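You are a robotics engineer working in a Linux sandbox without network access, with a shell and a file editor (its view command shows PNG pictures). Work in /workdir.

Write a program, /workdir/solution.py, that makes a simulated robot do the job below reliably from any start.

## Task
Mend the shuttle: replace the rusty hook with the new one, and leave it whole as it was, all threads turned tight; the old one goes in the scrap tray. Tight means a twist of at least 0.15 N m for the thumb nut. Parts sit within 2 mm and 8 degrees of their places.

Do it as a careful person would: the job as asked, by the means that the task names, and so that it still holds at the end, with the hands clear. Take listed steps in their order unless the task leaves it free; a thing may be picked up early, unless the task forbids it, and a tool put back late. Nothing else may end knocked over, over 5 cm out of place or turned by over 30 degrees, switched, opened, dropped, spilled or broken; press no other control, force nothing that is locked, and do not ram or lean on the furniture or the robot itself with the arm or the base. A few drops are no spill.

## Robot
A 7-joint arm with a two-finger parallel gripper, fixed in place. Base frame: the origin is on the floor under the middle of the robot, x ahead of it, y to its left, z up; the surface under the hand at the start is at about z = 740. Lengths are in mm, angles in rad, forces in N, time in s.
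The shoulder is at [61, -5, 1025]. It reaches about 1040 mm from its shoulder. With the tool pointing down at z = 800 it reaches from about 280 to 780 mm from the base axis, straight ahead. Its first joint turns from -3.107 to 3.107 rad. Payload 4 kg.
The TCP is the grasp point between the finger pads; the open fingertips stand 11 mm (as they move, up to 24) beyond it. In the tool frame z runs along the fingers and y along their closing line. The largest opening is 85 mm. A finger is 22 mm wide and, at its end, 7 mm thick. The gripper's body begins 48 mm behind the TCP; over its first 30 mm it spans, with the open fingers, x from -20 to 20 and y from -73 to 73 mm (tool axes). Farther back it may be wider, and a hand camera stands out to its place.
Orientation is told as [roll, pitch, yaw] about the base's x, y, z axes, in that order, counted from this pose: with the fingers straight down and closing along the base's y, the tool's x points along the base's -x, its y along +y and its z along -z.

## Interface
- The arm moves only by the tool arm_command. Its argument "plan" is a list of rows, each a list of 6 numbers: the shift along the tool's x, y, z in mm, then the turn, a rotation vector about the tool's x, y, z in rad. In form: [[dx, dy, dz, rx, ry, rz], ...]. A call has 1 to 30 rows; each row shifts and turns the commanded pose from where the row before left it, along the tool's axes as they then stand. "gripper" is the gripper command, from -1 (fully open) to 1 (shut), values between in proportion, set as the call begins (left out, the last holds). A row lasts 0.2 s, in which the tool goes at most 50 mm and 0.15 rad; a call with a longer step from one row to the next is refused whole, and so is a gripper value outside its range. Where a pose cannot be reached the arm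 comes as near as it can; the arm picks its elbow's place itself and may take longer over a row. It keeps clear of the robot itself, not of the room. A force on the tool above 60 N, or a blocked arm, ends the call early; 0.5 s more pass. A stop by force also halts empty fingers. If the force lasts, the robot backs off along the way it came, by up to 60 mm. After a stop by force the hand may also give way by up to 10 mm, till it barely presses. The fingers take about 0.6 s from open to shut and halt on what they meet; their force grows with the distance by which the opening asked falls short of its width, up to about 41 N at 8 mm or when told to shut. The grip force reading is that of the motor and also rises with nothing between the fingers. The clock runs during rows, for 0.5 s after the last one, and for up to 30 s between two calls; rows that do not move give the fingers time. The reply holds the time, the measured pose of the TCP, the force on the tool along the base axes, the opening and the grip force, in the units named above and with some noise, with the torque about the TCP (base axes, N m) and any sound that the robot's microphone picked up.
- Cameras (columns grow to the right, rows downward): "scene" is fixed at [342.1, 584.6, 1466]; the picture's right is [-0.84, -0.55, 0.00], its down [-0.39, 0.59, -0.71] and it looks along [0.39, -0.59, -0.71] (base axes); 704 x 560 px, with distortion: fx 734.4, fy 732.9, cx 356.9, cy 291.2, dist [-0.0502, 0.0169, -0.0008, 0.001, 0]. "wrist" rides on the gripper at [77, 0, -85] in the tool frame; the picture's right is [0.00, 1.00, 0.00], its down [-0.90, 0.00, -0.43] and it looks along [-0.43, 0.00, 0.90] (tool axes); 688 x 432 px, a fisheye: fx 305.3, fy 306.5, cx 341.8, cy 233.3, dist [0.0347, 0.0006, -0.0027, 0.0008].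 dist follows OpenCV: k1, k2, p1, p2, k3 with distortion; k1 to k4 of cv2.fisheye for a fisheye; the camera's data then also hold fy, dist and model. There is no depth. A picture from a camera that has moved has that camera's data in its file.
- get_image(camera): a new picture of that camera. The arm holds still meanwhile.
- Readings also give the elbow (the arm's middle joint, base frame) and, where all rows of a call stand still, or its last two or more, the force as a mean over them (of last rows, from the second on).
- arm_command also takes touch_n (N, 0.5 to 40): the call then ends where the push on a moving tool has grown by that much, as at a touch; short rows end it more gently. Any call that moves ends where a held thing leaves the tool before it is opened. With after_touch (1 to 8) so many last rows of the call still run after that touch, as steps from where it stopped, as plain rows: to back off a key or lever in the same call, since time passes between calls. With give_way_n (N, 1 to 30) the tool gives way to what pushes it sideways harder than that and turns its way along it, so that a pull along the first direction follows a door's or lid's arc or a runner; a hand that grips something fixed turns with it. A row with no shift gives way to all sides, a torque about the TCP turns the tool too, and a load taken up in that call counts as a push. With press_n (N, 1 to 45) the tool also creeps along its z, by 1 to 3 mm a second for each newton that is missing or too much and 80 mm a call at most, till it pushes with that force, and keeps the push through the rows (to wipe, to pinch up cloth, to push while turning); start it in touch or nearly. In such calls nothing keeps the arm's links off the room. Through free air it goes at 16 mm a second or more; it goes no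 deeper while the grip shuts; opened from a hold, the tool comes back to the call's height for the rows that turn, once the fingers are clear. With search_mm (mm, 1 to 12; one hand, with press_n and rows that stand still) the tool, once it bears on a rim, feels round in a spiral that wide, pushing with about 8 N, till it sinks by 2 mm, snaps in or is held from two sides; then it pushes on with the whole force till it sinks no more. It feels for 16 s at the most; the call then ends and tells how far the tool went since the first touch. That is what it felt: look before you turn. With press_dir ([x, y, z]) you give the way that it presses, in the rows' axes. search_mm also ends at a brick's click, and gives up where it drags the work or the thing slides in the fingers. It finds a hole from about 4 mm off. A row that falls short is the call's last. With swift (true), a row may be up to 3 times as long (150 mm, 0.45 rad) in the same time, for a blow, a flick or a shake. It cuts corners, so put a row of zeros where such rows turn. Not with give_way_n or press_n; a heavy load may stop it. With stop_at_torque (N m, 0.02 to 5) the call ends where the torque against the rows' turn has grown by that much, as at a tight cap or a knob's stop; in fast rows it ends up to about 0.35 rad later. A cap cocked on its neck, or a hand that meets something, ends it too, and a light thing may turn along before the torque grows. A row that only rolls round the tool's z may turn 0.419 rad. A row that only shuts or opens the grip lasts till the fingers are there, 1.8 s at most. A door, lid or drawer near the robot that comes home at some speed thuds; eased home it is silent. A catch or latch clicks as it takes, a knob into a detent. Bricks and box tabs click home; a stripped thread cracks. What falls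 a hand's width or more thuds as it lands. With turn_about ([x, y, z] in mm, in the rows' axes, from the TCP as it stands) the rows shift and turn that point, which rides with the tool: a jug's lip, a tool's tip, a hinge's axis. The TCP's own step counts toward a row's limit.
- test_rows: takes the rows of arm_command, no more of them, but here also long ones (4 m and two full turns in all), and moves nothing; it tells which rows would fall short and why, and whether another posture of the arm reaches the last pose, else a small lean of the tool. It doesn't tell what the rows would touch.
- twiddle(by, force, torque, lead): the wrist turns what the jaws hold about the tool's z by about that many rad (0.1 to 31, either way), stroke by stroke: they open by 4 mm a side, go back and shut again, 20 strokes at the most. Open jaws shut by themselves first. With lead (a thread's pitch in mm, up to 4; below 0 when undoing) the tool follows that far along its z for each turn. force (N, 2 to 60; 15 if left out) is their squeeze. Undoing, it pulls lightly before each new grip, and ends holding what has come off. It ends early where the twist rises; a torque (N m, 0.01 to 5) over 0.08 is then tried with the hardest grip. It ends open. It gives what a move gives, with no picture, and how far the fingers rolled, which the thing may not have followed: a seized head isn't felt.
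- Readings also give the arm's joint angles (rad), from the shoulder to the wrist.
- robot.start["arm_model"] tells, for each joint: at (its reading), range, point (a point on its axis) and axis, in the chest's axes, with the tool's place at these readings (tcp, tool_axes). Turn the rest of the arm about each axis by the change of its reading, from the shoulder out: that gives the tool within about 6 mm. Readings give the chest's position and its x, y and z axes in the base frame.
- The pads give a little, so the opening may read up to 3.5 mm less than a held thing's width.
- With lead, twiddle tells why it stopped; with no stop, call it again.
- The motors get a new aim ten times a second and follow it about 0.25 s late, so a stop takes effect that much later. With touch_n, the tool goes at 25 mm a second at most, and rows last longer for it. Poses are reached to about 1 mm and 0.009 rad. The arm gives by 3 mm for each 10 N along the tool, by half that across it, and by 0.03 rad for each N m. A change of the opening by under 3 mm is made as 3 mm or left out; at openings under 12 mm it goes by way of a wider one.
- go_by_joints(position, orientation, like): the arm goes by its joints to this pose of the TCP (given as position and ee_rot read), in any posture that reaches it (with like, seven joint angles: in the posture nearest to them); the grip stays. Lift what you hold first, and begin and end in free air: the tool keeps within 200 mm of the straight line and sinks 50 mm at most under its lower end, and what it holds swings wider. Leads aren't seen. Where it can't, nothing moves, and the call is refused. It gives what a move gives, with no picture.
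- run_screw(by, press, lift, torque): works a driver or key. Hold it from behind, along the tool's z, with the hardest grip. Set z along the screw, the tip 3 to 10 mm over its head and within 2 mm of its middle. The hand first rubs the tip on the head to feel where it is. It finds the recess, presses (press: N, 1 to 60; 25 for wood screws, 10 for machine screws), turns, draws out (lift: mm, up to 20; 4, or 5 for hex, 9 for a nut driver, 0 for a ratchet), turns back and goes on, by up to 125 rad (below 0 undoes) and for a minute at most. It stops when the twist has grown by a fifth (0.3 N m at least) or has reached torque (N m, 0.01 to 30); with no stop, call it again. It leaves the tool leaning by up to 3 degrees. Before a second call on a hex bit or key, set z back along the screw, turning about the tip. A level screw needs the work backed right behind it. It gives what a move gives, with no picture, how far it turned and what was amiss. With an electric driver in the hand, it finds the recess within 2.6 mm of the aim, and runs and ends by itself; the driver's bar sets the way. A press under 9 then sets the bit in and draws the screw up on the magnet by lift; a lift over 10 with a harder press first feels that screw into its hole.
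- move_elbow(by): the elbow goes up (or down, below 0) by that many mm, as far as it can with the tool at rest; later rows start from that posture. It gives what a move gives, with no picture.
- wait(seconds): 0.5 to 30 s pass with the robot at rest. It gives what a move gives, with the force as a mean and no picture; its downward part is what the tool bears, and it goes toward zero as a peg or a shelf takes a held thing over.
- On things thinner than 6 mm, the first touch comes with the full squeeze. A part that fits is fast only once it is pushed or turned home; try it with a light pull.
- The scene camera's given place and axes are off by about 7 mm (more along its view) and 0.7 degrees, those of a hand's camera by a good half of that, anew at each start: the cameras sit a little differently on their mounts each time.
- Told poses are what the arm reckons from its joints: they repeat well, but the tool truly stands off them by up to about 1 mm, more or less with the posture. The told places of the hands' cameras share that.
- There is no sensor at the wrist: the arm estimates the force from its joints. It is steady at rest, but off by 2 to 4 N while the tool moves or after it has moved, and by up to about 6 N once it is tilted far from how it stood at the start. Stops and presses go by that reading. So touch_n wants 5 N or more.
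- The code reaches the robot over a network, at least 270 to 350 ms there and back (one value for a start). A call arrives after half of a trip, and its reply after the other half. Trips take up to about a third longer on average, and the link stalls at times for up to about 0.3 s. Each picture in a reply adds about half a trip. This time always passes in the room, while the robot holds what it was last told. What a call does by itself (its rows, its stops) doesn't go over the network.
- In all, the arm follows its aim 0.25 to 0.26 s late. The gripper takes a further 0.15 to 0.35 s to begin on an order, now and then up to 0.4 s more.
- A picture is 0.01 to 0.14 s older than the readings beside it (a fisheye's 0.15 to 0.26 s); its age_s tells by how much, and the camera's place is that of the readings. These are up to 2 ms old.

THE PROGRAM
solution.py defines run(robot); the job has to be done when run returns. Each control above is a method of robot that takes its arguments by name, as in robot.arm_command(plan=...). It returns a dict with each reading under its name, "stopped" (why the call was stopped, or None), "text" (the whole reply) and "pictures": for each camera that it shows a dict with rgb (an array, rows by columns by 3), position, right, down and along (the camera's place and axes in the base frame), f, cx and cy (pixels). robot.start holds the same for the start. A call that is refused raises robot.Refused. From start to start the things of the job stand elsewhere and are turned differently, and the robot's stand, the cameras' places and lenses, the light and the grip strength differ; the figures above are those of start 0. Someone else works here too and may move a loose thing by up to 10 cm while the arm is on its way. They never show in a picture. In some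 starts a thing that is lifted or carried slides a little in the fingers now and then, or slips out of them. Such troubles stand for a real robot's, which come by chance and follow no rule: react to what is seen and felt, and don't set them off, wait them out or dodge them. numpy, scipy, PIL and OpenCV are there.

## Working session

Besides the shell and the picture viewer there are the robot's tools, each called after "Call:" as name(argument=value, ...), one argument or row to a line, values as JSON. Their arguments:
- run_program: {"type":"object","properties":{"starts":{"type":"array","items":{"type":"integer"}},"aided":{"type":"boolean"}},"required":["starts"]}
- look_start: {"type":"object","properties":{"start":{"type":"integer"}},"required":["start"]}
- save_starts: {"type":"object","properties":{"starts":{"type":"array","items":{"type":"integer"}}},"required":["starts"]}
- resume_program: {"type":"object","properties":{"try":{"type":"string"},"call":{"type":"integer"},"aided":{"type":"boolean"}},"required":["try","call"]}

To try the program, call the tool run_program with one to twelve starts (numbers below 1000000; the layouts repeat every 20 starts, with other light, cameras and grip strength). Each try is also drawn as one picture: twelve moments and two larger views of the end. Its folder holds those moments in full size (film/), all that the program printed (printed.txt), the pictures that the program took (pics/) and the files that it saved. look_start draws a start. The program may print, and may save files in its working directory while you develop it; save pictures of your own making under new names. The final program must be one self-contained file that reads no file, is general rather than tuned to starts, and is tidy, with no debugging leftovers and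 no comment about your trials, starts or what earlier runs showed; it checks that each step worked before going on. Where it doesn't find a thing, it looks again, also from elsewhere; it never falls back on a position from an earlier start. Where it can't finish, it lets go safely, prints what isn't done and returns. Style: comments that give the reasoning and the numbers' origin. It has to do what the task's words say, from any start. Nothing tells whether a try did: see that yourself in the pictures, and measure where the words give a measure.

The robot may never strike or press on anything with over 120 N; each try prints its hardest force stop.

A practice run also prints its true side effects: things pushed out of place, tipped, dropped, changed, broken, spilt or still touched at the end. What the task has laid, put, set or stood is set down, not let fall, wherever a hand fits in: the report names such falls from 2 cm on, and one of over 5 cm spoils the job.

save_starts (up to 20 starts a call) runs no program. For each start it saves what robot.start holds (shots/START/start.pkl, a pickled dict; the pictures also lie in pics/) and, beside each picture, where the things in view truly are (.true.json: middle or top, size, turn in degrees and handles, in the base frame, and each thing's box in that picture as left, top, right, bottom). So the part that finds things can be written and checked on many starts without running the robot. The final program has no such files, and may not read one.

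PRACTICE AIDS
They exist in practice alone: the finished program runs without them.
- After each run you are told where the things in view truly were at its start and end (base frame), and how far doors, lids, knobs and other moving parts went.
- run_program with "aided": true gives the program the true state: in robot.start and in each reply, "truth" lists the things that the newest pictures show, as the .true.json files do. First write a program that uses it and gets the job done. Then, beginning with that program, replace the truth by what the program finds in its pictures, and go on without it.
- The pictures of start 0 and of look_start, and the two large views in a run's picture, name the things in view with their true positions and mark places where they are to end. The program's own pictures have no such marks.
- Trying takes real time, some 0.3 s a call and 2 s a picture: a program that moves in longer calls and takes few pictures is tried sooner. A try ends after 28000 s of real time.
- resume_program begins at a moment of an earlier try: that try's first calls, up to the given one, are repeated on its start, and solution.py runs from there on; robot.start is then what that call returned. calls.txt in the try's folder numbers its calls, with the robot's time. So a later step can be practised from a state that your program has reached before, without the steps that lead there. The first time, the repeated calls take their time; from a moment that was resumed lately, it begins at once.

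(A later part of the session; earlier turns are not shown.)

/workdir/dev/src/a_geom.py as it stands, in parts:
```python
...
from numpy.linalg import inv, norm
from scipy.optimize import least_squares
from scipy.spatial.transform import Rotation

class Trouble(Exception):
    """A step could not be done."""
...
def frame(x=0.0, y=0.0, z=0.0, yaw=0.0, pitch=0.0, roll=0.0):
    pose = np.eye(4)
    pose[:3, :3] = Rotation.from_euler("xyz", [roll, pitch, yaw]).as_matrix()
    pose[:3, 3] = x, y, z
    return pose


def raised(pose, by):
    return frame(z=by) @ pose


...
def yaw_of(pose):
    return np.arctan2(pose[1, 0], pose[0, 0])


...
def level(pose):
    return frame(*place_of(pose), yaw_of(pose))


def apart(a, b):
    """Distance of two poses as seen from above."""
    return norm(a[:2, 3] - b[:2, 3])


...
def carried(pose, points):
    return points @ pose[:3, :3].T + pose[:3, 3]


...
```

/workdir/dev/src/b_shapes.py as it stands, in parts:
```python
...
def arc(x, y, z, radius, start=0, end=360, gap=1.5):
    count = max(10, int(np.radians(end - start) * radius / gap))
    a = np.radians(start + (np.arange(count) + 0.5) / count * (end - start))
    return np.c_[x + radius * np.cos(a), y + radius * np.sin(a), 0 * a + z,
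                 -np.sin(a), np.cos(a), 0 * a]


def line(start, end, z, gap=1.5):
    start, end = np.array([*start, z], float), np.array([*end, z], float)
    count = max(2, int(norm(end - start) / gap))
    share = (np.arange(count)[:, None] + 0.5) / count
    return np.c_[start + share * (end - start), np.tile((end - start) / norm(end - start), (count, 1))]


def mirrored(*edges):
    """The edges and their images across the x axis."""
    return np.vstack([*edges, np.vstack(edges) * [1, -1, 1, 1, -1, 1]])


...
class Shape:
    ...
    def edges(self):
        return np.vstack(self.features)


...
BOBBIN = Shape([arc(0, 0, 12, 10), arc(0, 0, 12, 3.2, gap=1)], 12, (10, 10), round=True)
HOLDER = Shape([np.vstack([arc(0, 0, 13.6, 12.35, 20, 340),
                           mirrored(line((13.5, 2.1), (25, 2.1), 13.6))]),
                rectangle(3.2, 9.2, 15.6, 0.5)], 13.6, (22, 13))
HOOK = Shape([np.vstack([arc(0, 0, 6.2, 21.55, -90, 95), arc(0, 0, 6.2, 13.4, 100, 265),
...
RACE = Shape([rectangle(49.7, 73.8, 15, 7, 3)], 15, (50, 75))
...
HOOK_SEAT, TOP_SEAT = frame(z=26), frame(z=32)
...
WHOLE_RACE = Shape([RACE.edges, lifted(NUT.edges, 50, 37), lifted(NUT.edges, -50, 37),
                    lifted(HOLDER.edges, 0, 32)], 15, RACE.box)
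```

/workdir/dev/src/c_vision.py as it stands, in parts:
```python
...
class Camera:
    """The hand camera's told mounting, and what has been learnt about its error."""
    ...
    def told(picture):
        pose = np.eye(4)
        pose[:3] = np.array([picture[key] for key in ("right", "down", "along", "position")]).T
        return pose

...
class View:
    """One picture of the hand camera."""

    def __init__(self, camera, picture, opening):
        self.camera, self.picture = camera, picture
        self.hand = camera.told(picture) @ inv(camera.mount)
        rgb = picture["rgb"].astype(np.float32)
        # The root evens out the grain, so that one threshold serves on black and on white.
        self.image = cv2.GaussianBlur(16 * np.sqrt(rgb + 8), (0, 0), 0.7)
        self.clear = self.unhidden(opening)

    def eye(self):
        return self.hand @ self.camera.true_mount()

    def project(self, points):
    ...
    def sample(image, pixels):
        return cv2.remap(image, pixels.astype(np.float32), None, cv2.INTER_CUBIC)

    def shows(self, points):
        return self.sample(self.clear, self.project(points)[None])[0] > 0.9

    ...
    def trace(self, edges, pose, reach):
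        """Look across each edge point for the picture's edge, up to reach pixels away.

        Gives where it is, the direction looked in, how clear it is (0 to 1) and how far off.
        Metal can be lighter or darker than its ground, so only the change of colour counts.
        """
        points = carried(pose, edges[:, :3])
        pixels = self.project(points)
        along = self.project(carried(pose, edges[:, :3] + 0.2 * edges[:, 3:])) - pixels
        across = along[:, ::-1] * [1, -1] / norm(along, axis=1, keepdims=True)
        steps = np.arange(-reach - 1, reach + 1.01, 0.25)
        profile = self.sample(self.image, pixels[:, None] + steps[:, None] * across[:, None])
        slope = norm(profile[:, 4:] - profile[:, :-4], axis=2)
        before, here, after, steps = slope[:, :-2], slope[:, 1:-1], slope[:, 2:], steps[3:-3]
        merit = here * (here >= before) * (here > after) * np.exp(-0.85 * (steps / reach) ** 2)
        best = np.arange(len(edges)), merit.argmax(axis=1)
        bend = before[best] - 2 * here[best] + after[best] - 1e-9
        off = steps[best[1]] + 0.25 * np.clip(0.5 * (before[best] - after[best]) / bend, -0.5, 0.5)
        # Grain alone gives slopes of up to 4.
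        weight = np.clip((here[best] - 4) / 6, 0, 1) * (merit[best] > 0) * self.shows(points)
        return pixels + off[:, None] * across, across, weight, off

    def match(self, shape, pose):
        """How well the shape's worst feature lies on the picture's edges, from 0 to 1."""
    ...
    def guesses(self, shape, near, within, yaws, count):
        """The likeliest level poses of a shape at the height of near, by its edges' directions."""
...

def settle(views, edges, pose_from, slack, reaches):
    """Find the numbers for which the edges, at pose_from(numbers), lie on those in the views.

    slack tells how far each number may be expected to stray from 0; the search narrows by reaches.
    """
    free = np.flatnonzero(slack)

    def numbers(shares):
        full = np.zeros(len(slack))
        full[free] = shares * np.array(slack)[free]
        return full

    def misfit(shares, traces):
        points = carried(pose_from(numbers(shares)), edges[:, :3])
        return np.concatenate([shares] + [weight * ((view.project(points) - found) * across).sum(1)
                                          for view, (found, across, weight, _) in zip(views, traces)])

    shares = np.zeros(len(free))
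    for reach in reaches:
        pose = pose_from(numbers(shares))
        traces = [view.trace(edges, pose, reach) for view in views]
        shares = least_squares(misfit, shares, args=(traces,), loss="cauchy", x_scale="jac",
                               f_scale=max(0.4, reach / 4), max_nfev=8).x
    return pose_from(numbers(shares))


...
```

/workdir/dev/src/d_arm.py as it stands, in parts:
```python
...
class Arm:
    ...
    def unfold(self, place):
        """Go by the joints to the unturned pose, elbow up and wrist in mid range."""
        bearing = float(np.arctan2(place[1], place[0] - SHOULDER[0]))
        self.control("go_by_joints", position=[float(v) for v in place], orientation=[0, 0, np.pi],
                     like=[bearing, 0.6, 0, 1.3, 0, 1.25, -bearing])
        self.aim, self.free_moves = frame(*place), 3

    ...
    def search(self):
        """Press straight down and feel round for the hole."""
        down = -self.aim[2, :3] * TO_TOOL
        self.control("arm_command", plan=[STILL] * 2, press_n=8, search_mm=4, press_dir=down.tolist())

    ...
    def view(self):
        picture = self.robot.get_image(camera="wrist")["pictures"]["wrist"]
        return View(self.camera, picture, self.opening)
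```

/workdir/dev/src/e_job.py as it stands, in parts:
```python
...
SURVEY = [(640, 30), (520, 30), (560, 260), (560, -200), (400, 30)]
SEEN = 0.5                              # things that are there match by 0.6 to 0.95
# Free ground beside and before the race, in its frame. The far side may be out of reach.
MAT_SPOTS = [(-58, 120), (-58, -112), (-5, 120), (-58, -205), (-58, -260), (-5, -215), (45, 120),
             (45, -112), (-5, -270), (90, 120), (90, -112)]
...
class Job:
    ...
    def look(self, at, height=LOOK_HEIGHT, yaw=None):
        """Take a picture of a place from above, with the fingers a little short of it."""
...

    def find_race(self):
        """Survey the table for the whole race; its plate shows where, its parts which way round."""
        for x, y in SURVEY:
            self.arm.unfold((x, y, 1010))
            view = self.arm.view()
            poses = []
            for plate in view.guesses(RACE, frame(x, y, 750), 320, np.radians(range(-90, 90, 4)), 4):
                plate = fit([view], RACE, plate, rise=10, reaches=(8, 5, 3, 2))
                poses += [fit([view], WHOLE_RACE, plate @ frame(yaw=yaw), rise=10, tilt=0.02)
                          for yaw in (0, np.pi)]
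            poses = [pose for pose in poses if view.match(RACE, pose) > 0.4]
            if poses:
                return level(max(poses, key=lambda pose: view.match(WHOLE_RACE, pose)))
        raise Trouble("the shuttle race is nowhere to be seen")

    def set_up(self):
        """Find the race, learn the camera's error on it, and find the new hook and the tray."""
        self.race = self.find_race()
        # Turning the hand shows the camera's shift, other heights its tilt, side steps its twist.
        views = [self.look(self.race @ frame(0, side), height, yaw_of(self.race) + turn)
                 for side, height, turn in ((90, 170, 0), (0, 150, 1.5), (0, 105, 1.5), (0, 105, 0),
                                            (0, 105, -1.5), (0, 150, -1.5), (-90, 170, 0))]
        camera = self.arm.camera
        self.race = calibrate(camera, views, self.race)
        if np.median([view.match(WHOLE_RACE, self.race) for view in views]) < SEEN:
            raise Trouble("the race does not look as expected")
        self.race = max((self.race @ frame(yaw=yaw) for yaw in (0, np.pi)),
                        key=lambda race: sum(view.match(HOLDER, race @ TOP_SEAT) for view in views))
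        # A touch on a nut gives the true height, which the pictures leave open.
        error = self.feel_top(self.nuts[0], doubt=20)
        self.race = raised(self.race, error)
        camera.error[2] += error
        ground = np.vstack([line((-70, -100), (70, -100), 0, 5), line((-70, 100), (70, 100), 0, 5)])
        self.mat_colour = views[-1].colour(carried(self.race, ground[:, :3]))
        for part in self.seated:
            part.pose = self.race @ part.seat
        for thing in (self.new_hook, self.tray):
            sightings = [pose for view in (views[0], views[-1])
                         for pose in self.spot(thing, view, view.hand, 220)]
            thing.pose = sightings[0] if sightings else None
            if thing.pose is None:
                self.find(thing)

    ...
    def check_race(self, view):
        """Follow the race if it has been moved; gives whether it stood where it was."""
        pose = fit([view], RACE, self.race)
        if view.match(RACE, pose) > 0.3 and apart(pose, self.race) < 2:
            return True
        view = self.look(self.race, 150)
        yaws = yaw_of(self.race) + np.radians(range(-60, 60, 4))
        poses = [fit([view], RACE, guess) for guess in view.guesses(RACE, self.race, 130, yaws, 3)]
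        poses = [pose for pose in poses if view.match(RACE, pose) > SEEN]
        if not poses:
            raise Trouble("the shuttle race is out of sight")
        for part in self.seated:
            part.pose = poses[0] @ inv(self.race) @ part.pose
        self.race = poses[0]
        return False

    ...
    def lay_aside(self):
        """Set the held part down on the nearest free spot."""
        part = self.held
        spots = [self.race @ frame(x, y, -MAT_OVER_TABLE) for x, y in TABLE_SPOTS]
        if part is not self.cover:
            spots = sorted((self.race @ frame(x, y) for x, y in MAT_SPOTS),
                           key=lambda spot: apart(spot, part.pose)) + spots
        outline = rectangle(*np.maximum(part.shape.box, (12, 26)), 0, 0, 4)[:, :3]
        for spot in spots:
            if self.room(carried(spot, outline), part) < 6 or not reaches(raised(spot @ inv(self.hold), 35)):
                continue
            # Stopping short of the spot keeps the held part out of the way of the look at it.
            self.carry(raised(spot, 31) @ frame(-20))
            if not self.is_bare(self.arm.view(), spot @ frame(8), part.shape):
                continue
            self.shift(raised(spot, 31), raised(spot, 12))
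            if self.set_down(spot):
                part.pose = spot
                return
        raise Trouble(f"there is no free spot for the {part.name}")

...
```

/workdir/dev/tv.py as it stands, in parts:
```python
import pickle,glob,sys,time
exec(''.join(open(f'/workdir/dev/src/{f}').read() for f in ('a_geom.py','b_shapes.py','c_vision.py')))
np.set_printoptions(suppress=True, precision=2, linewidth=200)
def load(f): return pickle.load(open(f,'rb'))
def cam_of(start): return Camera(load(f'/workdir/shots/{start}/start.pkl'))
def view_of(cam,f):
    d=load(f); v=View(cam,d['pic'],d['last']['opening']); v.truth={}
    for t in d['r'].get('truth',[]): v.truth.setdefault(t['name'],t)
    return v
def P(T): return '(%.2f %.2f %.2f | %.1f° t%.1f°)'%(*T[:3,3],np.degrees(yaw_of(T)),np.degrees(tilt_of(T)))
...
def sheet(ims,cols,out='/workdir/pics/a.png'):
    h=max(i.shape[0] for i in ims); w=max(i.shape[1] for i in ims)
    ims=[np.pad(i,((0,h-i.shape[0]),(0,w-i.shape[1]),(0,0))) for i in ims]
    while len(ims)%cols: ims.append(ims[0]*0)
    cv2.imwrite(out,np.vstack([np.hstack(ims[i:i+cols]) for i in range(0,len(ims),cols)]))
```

```bash
cd /workdir; head -75 runs/012_start0/log.txt | cut -c1-220; echo; cat runs/012_start2/log.txt | cut -c1-200 | head -8;  ls runs/012_start2/pics | tr '\n' ' '
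```

```text
> set_up()
      #1 go_by_joints {'position': [640.0, 30.0, 1010.0]} t9 (640.50 29.80 1010.20 -0.2°) F [-0.8, -1.0, 1.3] Mz 0.14 w 85.1 q7 0.01 
      #2 view w=85.1 hand (639.58 30.75 1009.83 -0.2°)
        truth {'new hook': ([704.0, -95.0, 770.0], -90.0, 0), 'race cover': ([708.0, 55.0, 792.0], -90.0, 0), 'bobbin holder': ([715.0, 55.0, 793.0], -90.0, 0), 'thumb nut': ([708.0, 105.0, 797.0], -90.0, 0), 'thumb nut2
 < find_race() = (712.73 55.77 754.44 -0.0°) 
      #3  {'plan': 7} t12 (677.30 146.00 924.80 -0.1°) F [0.5, -0.6, 0.3] Mz 0.12 w 85.1 q7 -0.17 
      #4 view w=85.1 hand (676.11 146.78 924.51 -0.1°)
        truth {}
      #5  {'plan': 13} t16 (710.30 20.20 904.80 85.9°) F [-1.0, 0.4, 0.9] Mz 0.11 w 85.1 q7 1.41 
      #6 view w=85.1 hand (708.87 20.06 904.38 85.9°)
        truth {}
      #7  {'plan': 4} t19 (709.80 21.00 859.80 85.9°) F [-0.5, -0.4, 0.7] Mz 0.18 w 85.1 q7 1.40 
      #8 view w=85.1 hand (708.59 20.94 859.91 85.9°)
        truth {}
      #9  {'plan': 13} t23 (677.60 55.90 859.70 -0.2°) F [0.9, -0.6, 1.9] Mz 0.11 w 85.1 q7 -0.00 
      #10 view w=85.1 hand (676.50 56.67 859.73 -0.2°)
        truth {}
      #11  {'plan': 13} t26 (710.30 90.80 860.10 -85.9°) F [-0.1, -1.3, 0.9] Mz 0.3 w 85.1 q7 -1.44 
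      #12 view w=85.1 hand (710.27 91.59 860.03 -85.9°)
        truth {}
      #13  {'plan': 4} t29 (709.90 90.00 904.40 -85.9°) F [-0.6, 0.8, 0.9] Mz 0.31 w 85.1 q7 -1.46 
      #14 view w=85.1 hand (709.94 91.12 904.01 -85.9°)
        truth {}
      #15  {'plan': 13} t33 (677.50 -34.20 924.30 -0.0°) F [0.4, -0.1, 1.8] Mz 0.21 w 85.1 q7 0.14 
      #16 view w=85.1 hand (676.31 -33.37 924.32 -0.1°)
        truth {}
      #17  {'plan': 7} t36 (707.70 105.90 850.60 0.0°) F [0.1, -0.2, 2.0] Mz -0.09 w 85.1 q7 -0.08 
      #18  {'plan': 1, 'gripper': 1.0} t38 (707.70 105.80 850.90 0.0°) F [-0.1, -0.1, 2.1] Mz -0.09 w 0.0 q7 -0.08 
      #19  {'plan': 27, 'touch_n': 6.0} t43 (708.00 106.10 828.40 0.0°) F [0.5, 0.0, 3.6] Mz 0.18 w 0.0 q7 -0.07 stopped in row 19: the force on the tool changed by as much as was asked; the commanded pose now lies on th
  < feel((707.82 105.80 810.77 -0.0°)) = 17.63 
      #20  {'plan': 3} t45 (707.80 105.90 842.80 0.0°) F [0.6, 0.0, 1.5] Mz 0.2 w 0.0 q7 -0.08 
 < feel_top(thumb nut, doubt=20) = -2.37 
 < passes(new hook, view4, (695.38 33.01 726.42 -151.9°), 0.50) = False m=0.33 w=-0.10
 < passes(new hook, view4, (705.80 33.96 746.76 115.0°), 0.50) = False m=0.29 w=-0.07
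 < passes(new hook, view4, (699.64 37.89 753.75 70.4°), 0.50) = False m=0.43 w=0.16
 < passes(new hook, view4, (695.41 46.40 755.99 -10.4°), 0.50) = False m=0.14 w=-0.04
 < passes(new hook, view4, (681.96 252.47 752.47 -140.9°), 0.50) = False m=0.26 w=0.90
 < passes(new hook, view4, (696.02 30.07 726.87 -117.3°), 0.50) = False m=0.44 w=-0.15
 < passes(new hook, view4, (702.72 27.84 736.40 121.2°), 0.50) = False m=0.32 w=-0.12
 < passes(new hook, view4, (689.44 8.05 693.76 123.0°), 0.50) = False m=0.13 w=-0.16
 < passes(new hook, view4, (703.50 36.30 740.28 150.6°), 0.50) = False m=0.19 w=-0.11
 < passes(new hook, view4, (693.30 -55.41 706.32 127.6°), 0.50) = False m=0.32 w=0.06
 < passes(new hook, view4, (705.04 49.44 776.64 95.1°), 0.50) = False m=0.36 w=-0.03
 < passes(new hook, view4, (710.20 58.22 779.90 -130.6°), 0.50) = False m=0.21 w=0.05
 < passes(new hook, view4, (712.55 47.69 769.73 173.3°), 0.50) = False m=0.16 w=0.03
 < passes(new hook, view4, (700.23 54.06 769.80 -51.4°), 0.50) = False m=0.11 w=-0.04
 < passes(new hook, view4, (743.99 109.42 767.48 136.3°), 0.50) = False m=0.17 w=0.19
 < passes(new hook, view4, (700.21 -94.41 760.79 -0.5°), 0.50) = True m=0.95 w=-0.16
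 < passes(new hook, view4, (705.18 50.50 778.93 96.1°), 0.50) = False m=0.37 w=-0.01
 < passes(new hook, view4, (710.41 59.64 783.36 -87.4°), 0.50) = False m=0.34 w=0.06
 < passes(new hook, view4, (709.15 50.00 781.45 85.0°), 0.50) = False m=0.41 w=0.18
 < passes(new hook, view4, (705.56 60.02 781.49 -73.8°), 0.50) = False m=0.18 w=0.03
 < passes(new hook, view16, (700.19 -93.75 762.36 -0.9°), 0.50) = True m=0.94 w=-0.15
 < passes(new hook, view16, (704.13 61.76 761.33 108.4°), 0.50) = False m=0.39 w=-0.00
 < passes(new hook, view16, (707.31 -90.14 759.68 -120.2°), 0.50) = False m=0.33 w=-0.16
 < passes(new hook, view16, (706.83 -99.38 756.87 119.1°), 0.50) = False m=0.32 w=-0.15
 < passes(new hook, view16, (705.24 78.00 746.04 -109.0°), 0.50) = False m=0.28 w=-0.08
 < passes(scrap tray, view4, (709.68 280.54 753.84 180.0°), 0.50) = True m=0.72 w=0.91
 < passes(scrap tray, view4, (709.82 271.82 746.23 179.8°), 0.50) = True m=0.53 w=0.87
 < passes(scrap tray, view4, (716.33 281.80 749.05 -179.7°), 0.50) = False m=0.41 w=0.85
 < passes(scrap tray, view4, (709.83 297.34 746.02 179.9°), 0.50) = True m=0.54 w=0.90
 < passes(scrap tray, view4, (694.57 178.03 761.85 -90.0°), 0.50) = False m=0.08 w=-0.03
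 < passes(scrap tray, view16, (687.17 -189.34 753.05 -89.9°), 0.50) = False m=0.23 w=-0.05
 < passes(scrap tray, view16, (677.13 -179.46 752.94 180.0°), 0.50) = False m=0.23 w=-0.05
 < passes(scrap tray, view16, (716.50 34.12 743.75 -179.8°), 0.50) = False m=0.35 w=0.13
 < passes(scrap tray, view16, (715.15 24.07 751.98 -90.7°), 0.50) = False m=0.21 w=0.23
 < passes(scrap tray, view16, (676.40 -72.20 746.17 179.8°), 0.50) = False m=0.17 w=-0.05
 < passes(scrap tray, view16, (714.58 34.51 737.39 -179.9°), 0.50) = False m=0.45 w=0.14
 < passes(scrap tray, view16, (704.77 25.59 732.60 -89.9°), 0.50) = False m=0.40 w=0.15
 < passes(scrap tray, view16, (670.64 -190.54 739.95 180.0°), 0.50) = False m=0.23 w=-0.05
 < passes(scrap tray, view16, (680.68 -200.45 740.04 -90.0°), 0.50) = False m=0.23 w=-0.05
 < passes(scrap tray, view16, (706.64 91.64 736.01 -89.9°), 0.50) = False m=0.33 w=0.26
 < passes(scrap tray, view16, (713.78 33.62 768.92 -180.0°), 0.50) = False m=0.25 w=0.13
 < passes(scrap tray, view16, (713.79 51.22 768.90 180.0°), 0.50) = False m=0.17 w=0.23
 < passes(scrap tray, view16, (712.68 64.02 766.06 -179.8°), 0.50) = False m=0.39 w=0.20

> set_up()
      #1 go_by_joints {'position': [640.0, 30.0, 1010.0]} t7 (640.10 30.30 1009.50 0.2°) F [0.2, 0.7, -0.9] Mz 0.03 w 85.1 q7 0.02 
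      #2 view w=85.1 hand (640.39 31.08 1009.39 0.3°)
        truth {'new hook': ([654.0, 5.0, 770.0], -90.0, 0), 'race cover': ([658.0, 155.0, 792.0], -90.0, 0), 'bobbin holder': ([665.0, 155.0, 793.0], -90.0, 0), 'thumb nut': ([658.0, 205.0, 797.0], -9
 < find_race() = (650.57 148.07 728.54 0.5°) 
      #3  {'plan': 9} t11 (614.60 237.90 898.90 0.2°) F [-0.5, -0.9, -0.2] Mz 0.0 w 85.1 q7 -0.33 
      #4 view w=85.1 hand (614.88 238.75 898.71 0.3°)
        truth {}
000_scene.json 000_scene.png 000_wrist.json 000_wrist.png 003_wrist.json 003_wrist.png 005_wrist.json 005_wrist.png 008_wrist.json 008_wrist.png 010_wrist.json 010_wrist.png 013_wrist.json 013_wrist.png 015_wrist.json 015_wrist.png 018_wrist.json 018_wrist.png 020_wrist.json 020_wrist.png 
```

```bash
cd /workdir/dev; cat >> tv.py <<'EOF'
import json,re,os
class Run:
    def __init__(s,R):
        s.R=R='/workdir/runs/'+R.split('runs/')[-1]; s.log=open(R+'/log.txt').read().split('\n')
        s.start=int(R.split('start')[1])
        files=sorted(glob.glob(R+'/pics/*_wrist.png')); s.calls=[]; s.w={}; s.reading={}
        last=None
        for l in s.log:
            m=re.match(r'\s+#(\d+) view w=([\d.-]+)',l)
            if m: n=int(m[1]); s.calls.append(n); s.w[n]=float(m[2]); s.reading[n]=last
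            else:
                m=re.search(r'#\d+ .* t\d+ \((\S+) (\S+) (\S+) (\S+)°',l)
                if m: last=np.array([float(x) for x in m.groups()])
        s.files=dict(zip(s.calls,files[-len(s.calls):]))
        s.cam=Camera.__new__(Camera); s.cam.error=np.zeros(7)
        st=sorted(glob.glob(R+'/state*.pk'))
        if st:
            s.state=load(st[0]); s.cam.mount=s.state['mount']; s.cam.error=s.state['error']; s.race=s.state['race']
        elif s.start<20: s.cam=cam_of(s.start)
    def pic(s,n):
        p=json.load(open(s.files[n][:-3]+'json')); p['rgb']=cv2.imread(s.files[n])[:,:,::-1].copy(); return p
    def view(s,n): return View(s.cam,s.pic(n),s.w[n])
EOF
cat > t4.py <<'EOF'
exec(open('/workdir/dev/tv.py').read())
for R in sorted(glob.glob('../runs/012*')):
    r=Run(R); A=[];b=[]
    for n in r.calls:
        p=r.pic(n); H=Camera.told(p)@inv(r.cam.mount); A.append(np.c_[H[:3,:3],np.eye(3)][:2][:,[0,1,3,4]]); b.append((np.array(p['position'])-r.reading[n][:3]-H[:3,:3]@[0,0,85])[:2])
    A=np.vstack(A); b=np.concatenate(b); x=np.linalg.lstsq(A,b,rcond=None)[0]
    print(R,x,r.cam.mount[:3,3],'res',(A@x-b).reshape(-1,2).T)
EOF
python3 t4.py; grep -v passes ../runs/012_start0/log.txt | sed -n 33,70p | cut -c1-220
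```

```text
../runs/012_start0 [76.83  0.28 -0.59  0.31] [77.33 -0.31 84.86] res [[-0.16  0.11  0.22 -0.    0.01 -0.01 -0.08  0.1   0.08  0.01 -0.06  0.09 -0.16  0.08 -0.04  0.08 -0.22  0.2   0.28 -0.12 -0.13 -0.03 -0.03 -0.02 -0.14 -0.06]
 [-0.05  0.11 -0.01 -0.09  0.12  0.06 -0.28  0.06  0.05 -0.03  0.1  -0.06 -0.21  0.04 -0.02 -0.31  0.27 -0.24  0.27 -0.02  0.21 -0.03  0.23  0.15 -0.34  0.01]]
../runs/012_start1 [76.84 -0.09  0.67 -0.45] [76.23  0.15 84.85] res [[ 0.15  0.21  0.02 -0.02  0.07 -0.07  0.17  0.1  -0.21 -0.09  0.07 -0.07 -0.15  0.07 -0.04  0.07  0.02 -0.06 -0.03  0.15  0.09 -0.23 -0.07  0.05  0.05 -0.07 -0.16 -0.04]
 [-0.18 -0.09 -0.02  0.11 -0.1   0.02 -0.03 -0.05  0.12 -0.07  0.    0.19  0.03  0.02  0.02  0.23 -0.24  0.24 -0.06 -0.04  0.12  0.07 -0.08  0.   -0.04 -0.29  0.14 -0.02]]
../runs/012_start10 [76.66  0.08  0.82  0.19] [75.8 -0.2 84.5] res [[ 0.03 -0.05  0.28  0.08  0.23 -0.14  0.45 -0.13 -0.25  0.05 -0.01 -0.25  0.13 -0.06  0.05  0.24 -0.01 -0.04 -0.16 -0.33 -0.03 -0.06]
 [-0.25  0.42  0.01  0.28  0.22  0.12 -0.47 -0.11 -0.02  0.16  0.3   0.37 -0.04  0.04 -0.25 -0.24 -0.22 -0.22 -0.13  0.16 -0.27  0.15]]
../runs/012_start2 [75.99 -0.11  0.22  0.58] [75.8  -0.45 82.9 ] res [[ 0.12  0.13 -0.11  0.29 -0.02 -0.31  0.06 -0.16]
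 [ 0.15  0.08 -0.24 -0.03  0.31  0.06 -0.26 -0.08]]
SAVED state 0 call 20
< set_up() = None race (707.81 55.80 753.22 -0.0°) cam [-4.02  0.17 -2.37  0.   -2.64  0.72 -0.98]
> persist(<bound method Job.take_off of <<run_path>.Job object at 0x7feaaf2e0ec0>>, bobbin holder)
 > pick(bobbin holder)
      #21  {'plan': 1, 'gripper': 0.14} t63 (707.80 105.70 843.70 0.0°) F [0.6, 0.6, 1.4] Mz 0.22 w 36.9 q7 -0.08 
  > find(bobbin holder)
      #22  {'plan': 4} t65 (673.50 55.90 842.00 -0.0°) F [0.5, -0.7, 0.5] Mz 0.24 w 36.9 q7 0.01 
      #23 view w=36.9 hand (672.33 56.75 841.75 -0.0°)
        truth {}
  < find(bobbin holder) = view23 pose (707.87 55.70 785.22 -0.3°) in race (0.07 -0.10 32.00 -0.3°)
      #24  {'plan': 3} t67 (707.60 56.00 840.90 -0.5°) F [-0.9, -0.4, 2.2] Mz 0.17 w 36.9 q7 -0.01 
      #25  {'plan': 1, 'touch_n': 6.0} t68 (707.60 55.80 838.90 -0.5°) F [0.6, -0.3, 1.8] Mz 0.22 w 36.9 q7 -0.01 
  < feel((707.87 55.70 838.72 -0.3°), step=5) = 0.18 
      #26 view w=36.9 hand (706.51 56.72 838.78 -0.5°)
        truth {}
      #27  {'plan': 8, 'touch_n': 6.0} t71 (707.70 55.50 816.30 -0.5°) F [-0.4, 0.2, 2.4] Mz 0.26 w 36.9 q7 -0.00 
  < feel((707.73 55.76 816.06 -0.4°), step=3) = 0.24 
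      #28  {'plan': 1, 'gripper': 0.64} t72 (707.80 55.50 816.50 -0.5°) F [-0.4, 0.1, 2.5] Mz 0.27 w 24.3 q7 -0.00 
      #29 view w=24.3 hand (706.78 56.30 816.42 -0.5°)
        truth {}
  < see_hold(view29, sure=True) = (0.72 -0.33 -31.94 -0.9°) was (0.03 0.00 -31.94 0.1°) m=0.76
 < pick(bobbin holder) = None pose (707.73 55.76 784.56 -0.4°) in race (-0.07 -0.05 31.34 -0.4°)
 > lay_aside()
      #30  {'plan': 7, 'touch_n': 6.0} t75 (707.80 55.70 841.80 -0.5°) F [-0.1, 0.2, -0.6] Mz 0.18 w 24.3 q7 -0.01 
  < feel((707.73 55.76 841.16 -0.4°), step=4) = 0.64 
      #31  {'plan': 12} t78 (682.80 175.70 816.90 1.0°) F [0.7, -1.6, 1.3] Mz 0.21 w 24.3 q7 -0.17 
      #32 view w=24.3 hand (681.61 176.64 816.88 1.0°)
        truth {'shuttle bobbin': ([708.0, 55.0, 791.0], -90.0, 0), 'bobbin holder': ([690.0, 176.0, 793.0], -89.0, 0)}
  < is_bare(view32, (710.85 175.80 753.22 -0.0°), HOLDER) = False 
      #33  {'plan': 18} t83 (731.20 -56.60 817.00 1.0°) F [0.5, -1.0, 1.5] Mz -0.11 w 24.3 q7 0.17 
      #34 view w=24.3 hand (730.27 -55.51 816.63 1.0° t0.8)
        truth {'bobbin holder': ([738.0, -56.0, 793.0], -89.0, 0)}
  < is_bare(view34, (760.76 -56.22 753.22 -0.0°), HOLDER) = False 
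      #35  {'plan': 10} t87 (628.70 -55.80 816.00 0.9°) F [0.9, 0.1, 1.7] Mz 0.27 w 24.3 q7 0.23 
      #36 view w=24.3 hand (627.52 -54.96 815.98 0.9° t0.8)
        truth {'bobbin holder': ([636.0, -56.0, 793.0], -89.0, 0)}
  < is_bare(view36, (657.76 -56.18 753.22 -0.0°), HOLDER) = False 
      #37  {'plan': 19} t92 (732.10 175.80 816.70 0.9°) F [-0.5, -0.3, 1.1] Mz 0.16 w 24.3 q7 -0.18 
```

```bash
cd /workdir/dev/src && python3 - <<'EOF'
s=open('c_vision.py').read()
s=s.replace('''    def __init__(self, camera, picture, opening):
        self.camera, self.picture = camera, picture
        self.hand = camera.told(picture) @ inv(camera.mount)
''','''    def __init__(self, camera, picture, position, opening):
        self.camera, self.picture = camera, picture
        # The picture's own place is up to 1 mm off the arm's readings, which the moves go by.
        self.hand = camera.told(picture) @ inv(camera.mount)
        self.hand[:3, 3] = position
''')
s=s.replace('''        # Grain alone gives slopes of up to 4.
        weight = np.clip((here[best] - 4) / 6, 0, 1) * (merit[best] > 0) * self.shows(points)
        return pixels + off[:, None] * across, across, weight, off
''','''        found = pixels + off[:, None] * across
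        ends = self.sample(self.image, found[:, None] + [[-0.5], [0.5]] * across[:, None, ::-1] * [1, -1])
        aslant = norm(ends[:, 1] - ends[:, 0], axis=1) / (here[best] + 1e-9)
        # Grain alone gives slopes of up to 4, and an edge that runs another way is another's.
        weight = np.clip((here[best] - 4) / 6, 0, 1) * np.clip(2 - 3 * aslant, 0, 1)
        return found, across, weight * (merit[best] > 0) * self.shows(points), off
''')
a=s.index('def settle(')
s=s[:a]+'''def solve(misfit, numbers, slack, scale):
    """Gauss-Newton steps that play down misfits beyond scale and keep each number near its slack."""
    steps = np.diag(slack)[np.flatnonzero(slack)]
    for _ in range(3):
        errors = misfit(numbers)
        slopes = np.array([misfit(numbers + 1e-3 * step) - errors for step in steps]) / 1e-3
        weighted = slopes / (1 + (errors / scale) ** 2)
        strayed = steps @ numbers / (steps ** 2).sum(1)
        shares = np.linalg.solve(weighted @ slopes.T + np.eye(len(steps)), weighted @ errors + strayed)
        numbers = numbers - shares @ steps
    return numbers


def settle(views, edges, pose_from, slack, reaches, numbers=None):
    """Find the numbers for which the edges, at pose_from(numbers), lie on those in the views."""
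    def misfit(numbers):
        points = carried(pose_from(numbers), edges[:, :3])
        return np.concatenate([weight * ((view.project(points) - found) * across).sum(1)
                               for view, (found, across, weight, _) in zip(views, traces)])

    numbers = np.zeros(len(slack)) if numbers is None else numbers
    for reach in reaches:
        pose = pose_from(numbers)
        traces = [view.trace(edges, pose, reach) for view in views]
        numbers = solve(misfit, numbers, slack, max(0.4, reach / 4))
    return pose_from(numbers)


def fit(views, shape, pose, rise=0.0, tilt=0.0, reaches=(5, 3, 2, 1.5)):
    """Refine a pose. Its height and tilt are free by about rise and tilt."""
    slack = [5, 5, rise, 0 if shape.round else 0.2, tilt, tilt]
    return settle(views, shape.edges, lambda change: pose @ frame(*change), slack, reaches)


def see_race(view, near, within, turn=90):
    """The race's pose by its plate, which looks the same from both ends; None if it is not there."""
    yaws = yaw_of(near) + np.radians(range(-turn, turn, 3))
    poses = [fit([view], RACE, guess, rise=5, reaches=(9, 6, 3, 2))
             for guess in view.guesses(RACE, near, within, yaws, 5)]
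    return max((pose for pose in poses if view.match(RACE, pose) > 0.45),
               key=lambda pose: view.match(RACE, pose), default=None)


def calibrate(camera, views, poses):
    """Fit the camera's error and the race's pose to views from all round, each with its own pose.

    With the hand upright the camera's height cannot be told from the race's; it stays as it is.
    """
    def pose_from(numbers):
        camera.error = numbers[4:]
        return poses[0] @ frame(*numbers[:4])

    def misfit(numbers):
        points = carried(pose_from(numbers), marks)
        return np.concatenate([view.project(points) - seen for view, seen in zip(views, pixels)]).ravel()

    marks = RACE.edges[::8, :3]
    pixels = [view.project(carried(pose, marks)) for view, pose in zip(views, poses)]
    slack = [20, 20, 20, 0.1, 10, 10, 0, 0.02, 0.02, 0.02, 0.01]
    rough = solve(misfit, np.zeros(len(slack)), slack, 20)
    return settle(views, WHOLE_RACE.edges, pose_from, slack, (8, 6, 4, 3, 2, 1.5, 1.5), rough)


'''
open('c_vision.py','w').write(s)
s=open('a_geom.py').read().replace('from scipy.optimize import least_squares\n',''); open('a_geom.py','w').write(s)
s=open('d_arm.py').read().replace('View(self.camera, picture, self.opening)','View(self.camera, picture, self.reading["position"], self.opening)'); open('d_arm.py','w').write(s)
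s=open('e_job.py').read()
a=s.index('    def find_race('); b=s.index('        # A touch on a nut gives')
s=s[:a]+'''    def find_race(self):
        """Survey the table for the race, which stands at about the table's height of 740."""
        for x, y in SURVEY:
            self.arm.unfold((x, y, 1010))
            race = see_race(self.arm.view(), frame(x, y, 750), 320)
            if race is not None:
                return race
        raise Trouble("the shuttle race is nowhere to be seen")

    def set_up(self):
        """Find the race, learn the camera's error on it, and find the new hook and the tray."""
        self.race = self.find_race()
        # Turning the hand shows the camera's shift, other heights its tilt, side steps its twist.
        views, poses = [], []
        for side, height, turn in ((90, 170, 0), (0, 150, 1.5), (0, 105, 1.5), (0, 105, 0),
                                   (0, 105, -1.5), (0, 150, -1.5), (-90, 170, 0)):
            view = self.look(self.race @ frame(0, side), height, yaw_of(self.race) + turn)
            pose = see_race(view, self.race, 110, turn=30)
            if pose is not None:
                views.append(view)
                poses.append(pose)
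                self.race = poses[0]
        if len(views) < 5:
            raise Trouble("the race could not be seen from all round")
        camera = self.arm.camera
        race = calibrate(camera, views, poses)
        if np.median([view.match(WHOLE_RACE, race) for view in views]) < 0.4:
            raise Trouble("the race does not look as expected")
        self.race = max((race, race @ frame(yaw=np.pi)),
                        key=lambda pose: sum(view.match(HOLDER_ARM, pose @ TOP_SEAT) for view in views))
'''+s[b:]
s=s.replace('''        view = self.look(self.race, 150)
        yaws = yaw_of(self.race) + np.radians(range(-60, 60, 4))
        poses = [fit([view], RACE, guess) for guess in view.guesses(RACE, self.race, 130, yaws, 3)]
        poses = [pose for pose in poses if view.match(RACE, pose) > SEEN]
        if not poses:
            raise Trouble("the shuttle race is out of sight")
        for part in self.seated:
            part.pose = poses[0] @ inv(self.race) @ part.pose
        self.race = poses[0]
''','''        view = self.look(self.race, 150)
        pose = see_race(view, self.race, 130)
        if pose is None:
            raise Trouble("the shuttle race is out of sight")
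        pose = fit([view], RACE, raised(pose, self.mat - pose[2, 3]))
        for part in self.seated:
            part.pose = pose @ inv(self.race) @ part.pose
        self.race = pose
''')
s=s.replace('''MAT_SPOTS = [(-58, 120), (-58, -112), (-5, 120),''','''MAT_SPOTS = [(-5, 120), (-58, 120), (-58, -112),''')
s=s.replace('''            spots = sorted((self.race @ frame(x, y) for x, y in MAT_SPOTS),
                           key=lambda spot: apart(spot, part.pose)) + spots
''','''            spots = [self.race @ frame(x, y) for x, y in MAT_SPOTS] + spots
''')
open('e_job.py','w').write(s)
s=open('b_shapes.py').read()
s=s.replace('''HOLDER = Shape([np.vstack([arc(0, 0, 13.6, 12.35, 20, 340),
                           mirrored(line((13.5, 2.1), (25, 2.1), 13.6))]),
''','''HOLDER_ARM = Shape([mirrored(line((13.5, 2.1), (25, 2.1), 13.6))], 13.6, (25, 2))
HOLDER = Shape([np.vstack([arc(0, 0, 13.6, 12.35, 20, 340), HOLDER_ARM.edges]),
''')
open('b_shapes.py','w').write(s)
s=open('../tv.py').read()
s=s.replace("v=View(cam,d['pic'],d['last']['opening'])","v=View(cam,d['pic'],d['last']['position'],d['last']['opening'])").replace("View(s.cam,s.pic(n),s.w[n])","View(s.cam,s.pic(n),s.reading[n][:3],s.w[n])")
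open('../tv.py','w').write(s)
EOF
cd .. && cat > t5.py <<'EOF'
exec(open('/workdir/dev/tv.py').read())
for R in sorted(glob.glob('../runs/012*')):
  for mode in ('reading','picture'):
    r=Run(R); r.cam.error=np.zeros(7); vs=[r.view(n) for n in r.calls[:8]]
    if mode=='picture':
        for v in vs: v.hand=Camera.told(v.picture)@inv(r.cam.mount)
    t=time.time(); race=see_race(vs[0],frame(640,30,750),320); vs=vs[1:]
    ps=[see_race(v,race,110,30) for v in vs]
    m0=np.array([v.match(RACE,p) for v,p in zip(vs,ps)])
    T=calibrate(r.cam,vs,ps)
    print(R[-7:],mode,P(race),P(T),r.cam.error*[1,1,1,1e3,1e3,1e3,1e3],m0,np.array([v.match(WHOLE_RACE,T) for v in vs]),'%.1f'%(time.time()-t), [round(sum(v.match(HOLDER_ARM,T@frame(yaw=y)@TOP_SEAT) for v in vs),1) for y in (0,np.pi)])
    print('     per view',np.array([(inv(T)@fit([v],WHOLE_RACE,T))[:2,3] for v in vs]).T.ravel())
r=Run('012_start0'); ims=[]
for n,x,y in ((32,710.85,175.8),(34,760.76,-56.2),(36,657.76,-56.2)):
    v=r.view(n); dx,dy,clear=v.slopes(np.array([x,y,753.2]),75,1.0); g=np.sqrt((dx*dx+dy*dy).sum(2))
    ims.append(cv2.resize(np.uint8(np.dstack([clear*60,np.clip(g*10,0,255),(g>12)*255]))[::-1,::-1],None,fx=2.86,fy=2.86,interpolation=0)); ims.append(v.picture['rgb'][:,100:560,::-1])
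sheet(ims,4)
EOF
python3 t5.py
```

```text
Traceback (most recent call last):
  File "/workdir/dev/t5.py", line 9, in <module>
    m0=np.array([v.match(RACE,p) for v,p in zip(vs,ps)])
                 ~~~~~~~^^^^^^^^
  File "<string>", line 258, in match
  File "<string>", line 235, in trace
  File "<string>", line 61, in carried
TypeError: 'NoneType' object is not subscriptable
```

View /workdir/pics/a.png

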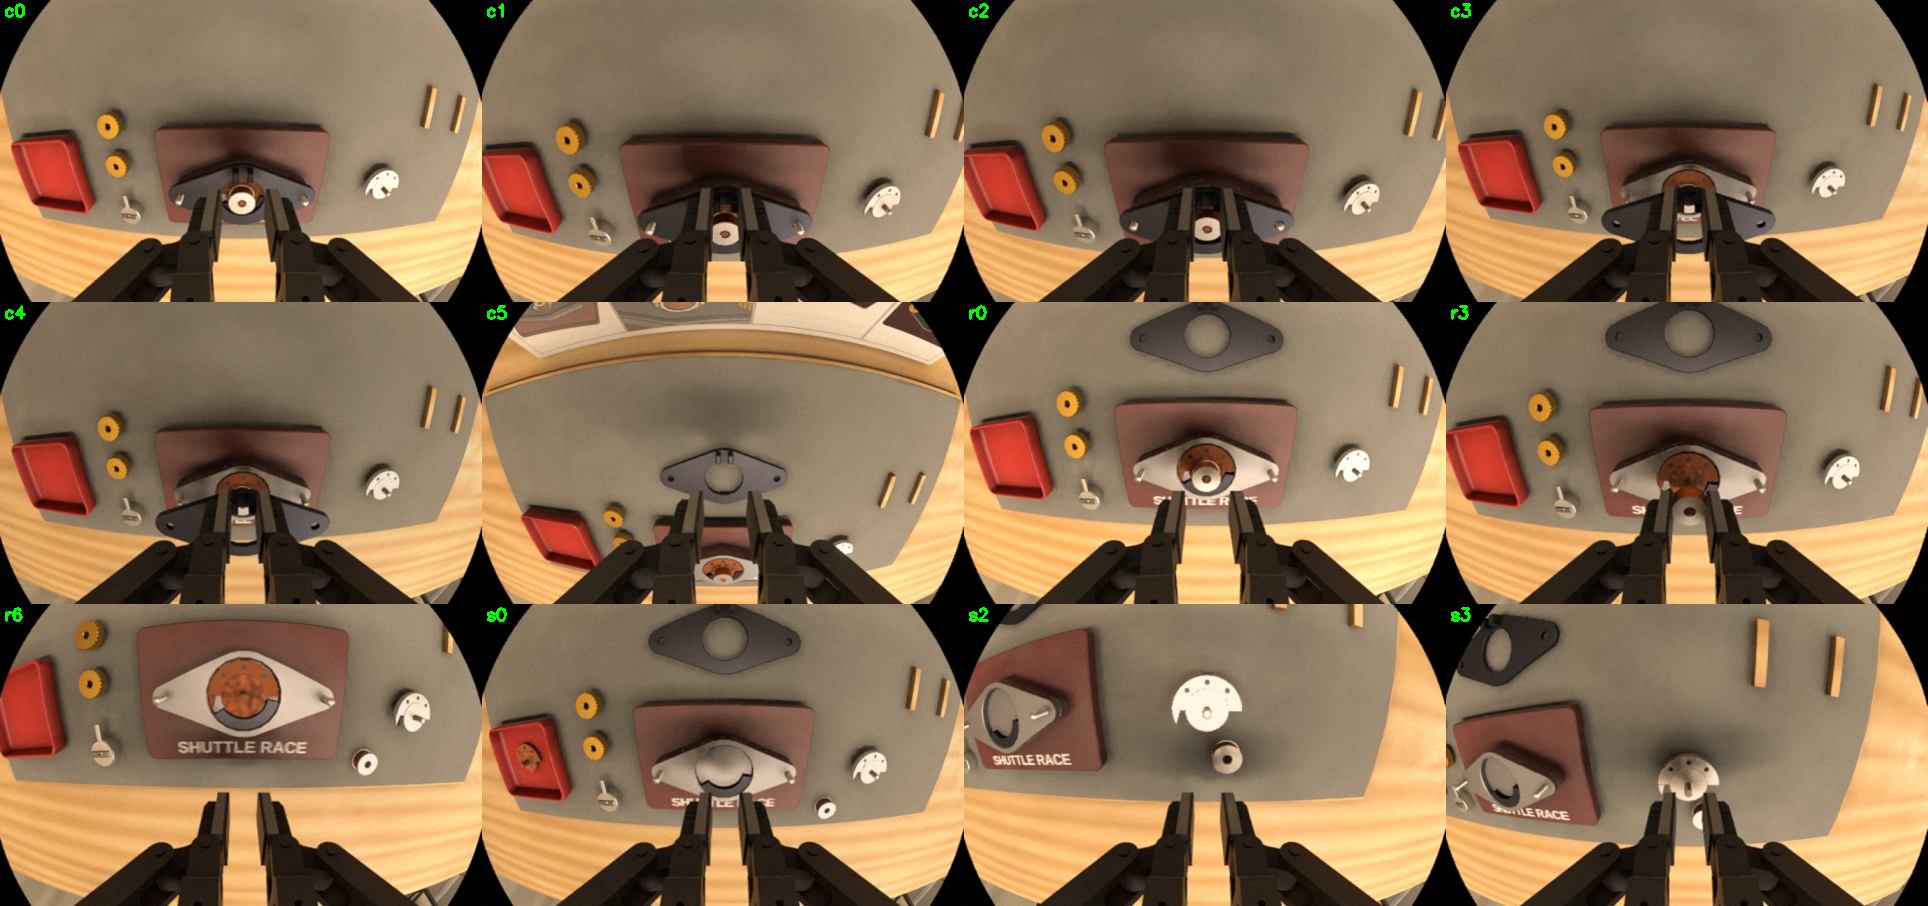

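```bash
cd /workdir/dev && python3 - <<'EOF'
s=open('src/c_vision.py').read()
s=s.replace('''    poses = [fit([view], RACE, guess, rise=5, reaches=(9, 6, 3, 2))
             for guess in view.guesses(RACE, near, within, yaws, 5)]
''','''    # The camera may sit some 10 mm off along its view, which changes the plate's apparent size.
    poses = [fit([view], RACE, guess, rise=5, tilt=0.01, reaches=(6, 4, 3, 2))
             for rise in (-14, -7, 0, 7, 14) for guess in view.guesses(RACE, raised(near, rise), within, yaws, 3)]
''')
s=s.replace('''    return max((pose for pose in poses if view.match(RACE, pose) > 0.45),
               key=lambda pose: view.match(RACE, pose), default=None)
''','''    best = max(poses, key=lambda pose: view.match(RACE, pose), default=None)
    return level(best) if poses and view.match(RACE, best) > 0.45 else None
''')
open('src/c_vision.py','w').write(s)
s=open('t5.py').read().replace("m0=np.array([v.match(RACE,p) for v,p in zip(vs,ps)])","m0=np.array([0 if p is None else v.match(RACE,p) for v,p in zip(vs,ps)]); vs=[v for v,p in zip(vs,ps) if p is not None]; ps=[p for p in ps if p is not None]")
open('t5.py','w').write(s)
EOF
python3 t5.py
```

```text
_start0 reading (715.13 312.22 717.38 | -0.1° t0.0°) (720.06 314.63 746.97 | -0.4° t0.0°) [  2.09   5.01   0.    -5.85  -2.85  13.36 -19.18] [0.89 0.   0.   0.61 0.94 0.67 0.82] [0.   0.   0.   0.01 0.  ] 5.3 [np.float64(1.6), np.float64(1.6)]
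     per view [-0.16  0.41 -0.01 -0.16 -0.31  0.03 -4.07  2.1  -0.18  0.  ]
_start0 picture (714.28 312.43 717.96 | -0.1° t0.0°) (714.15 309.88 746.85 | -0.4° t0.0°) [ -3.04   0.21   0.    -5.33  -3.67  10.57 -21.  ] [0.89 0.   0.   0.6  0.94 0.91 0.82] [0. 0. 0. 0. 0.] 5.3 [np.float64(1.2), np.float64(1.1)]
     per view [-0.17  0.38  0.04 -0.16 -0.26  0.05 -3.83 -0.03 -2.    0.03]
_start1 reading (607.06 -46.91 737.36 | -0.4° t0.0°) (609.24 -45.84 755.29 | -0.8° t0.0°) [-1.43  0.7   0.   -6.62 -0.71  2.33  5.03] [0.62 0.76 0.76 0.59 0.67 0.82 0.75] [0.27 0.67 0.83 0.19 0.19 0.28 0.72] 5.4 [np.float64(4.8), np.float64(0.1)]
     per view [-2.27 -0.18  0.01 -1.73 -1.54 -1.34  0.04  0.08  0.   -0.06 -0.27  1.19  0.99  0.05]
_start1 picture (608.17 -47.43 737.31 | -0.4° t0.0°) (610.98 -45.30 741.24 | -1.7° t0.0°) [-13.61  12.88   0.   -15.31 -50.91 -46.07   5.79] [0.62 0.76 0.7  0.55 0.67 0.81 0.75] [0.11 0.08 0.04 0.05 0.06 0.08 0.19] 5.5 [np.float64(2.3), np.float64(0.0)]
     per view [-0.12  0.62 -0.32 -1.74  1.01 -0.31  0.11 -1.52  1.62 -0.09 -0.87 -0.93  0.44 -0.18]
start10 reading (760.41 -41.85 754.79 | -0.3° t0.0°) (757.96 -44.78 755.60 | -0.0° t0.0°) [-2.94 -5.77  0.    2.13 -0.77  6.56 -3.39] [0.63 0.71 0.65 0.62 0.82 0.78 0.66] [0.56 0.63 0.62 0.56 0.74 0.59 0.6 ] 5.7 [np.float64(6.1), np.float64(0.0)]
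     per view [-0.1   0.15 -0.03  0.14 -0.1   0.26 -0.2   0.25 -0.03  0.02  0.07  0.12 -0.56 -0.13]
start10 picture (762.11 -41.17 753.87 | -0.3° t0.0°) (758.71 -44.70 755.37 | -0.0° t0.0°) [-3.63 -6.25  0.    1.52 -1.29  7.21 -0.58] [0.63 0.71 0.65 0.62 0.82 0.78 0.66] [0.62 0.65 0.58 0.56 0.73 0.7  0.62] 5.6 [np.float64(6.3), np.float64(0.0)]
     per view [ 0.04 -0.03  0.01  0.11  0.04 -0.14  0.06  0.12  0.11 -0.13 -0.11  0.01  0.01  0.03]
_start2 reading (650.70 152.09 741.41 | 0.0° t0.0°) (657.89 155.38 742.91 | -0.0° t0.0°) [ 7.15  1.28  0.   -4.06  1.98  6.56 -0.2 ] [0.77 0.88 0.89 0.67 0.89 0.88 0.83] [0.64 0.76 0.81 0.53 0.61 0.71 0.79] 5.5 [np.float64(6.4), np.float64(0.1)]
     per view [ 0.04 -0.1   0.11 -0.13 -0.1   0.05  0.06  0.07 -0.15  0.04  0.26  0.05 -0.17 -0.07]
_start2 picture (650.99 152.87 741.31 | 0.0° t0.0°) (658.10 155.99 742.98 | 0.1° t0.0°) [ 6.86  0.84  0.   -2.55  1.83  7.13 -0.66] [0.77 0.88 0.89 0.67 0.89 0.88 0.83] [0.64 0.81 0.82 0.53 0.62 0.75 0.78] 5.4 [np.float64(6.7), np.float64(0.1)]
     per view [ 0.06  0.05 -0.11 -0.14  0.12 -0.1   0.09  0.02  0.07  0.03 -0.16 -0.03  0.11 -0.1 ]
```

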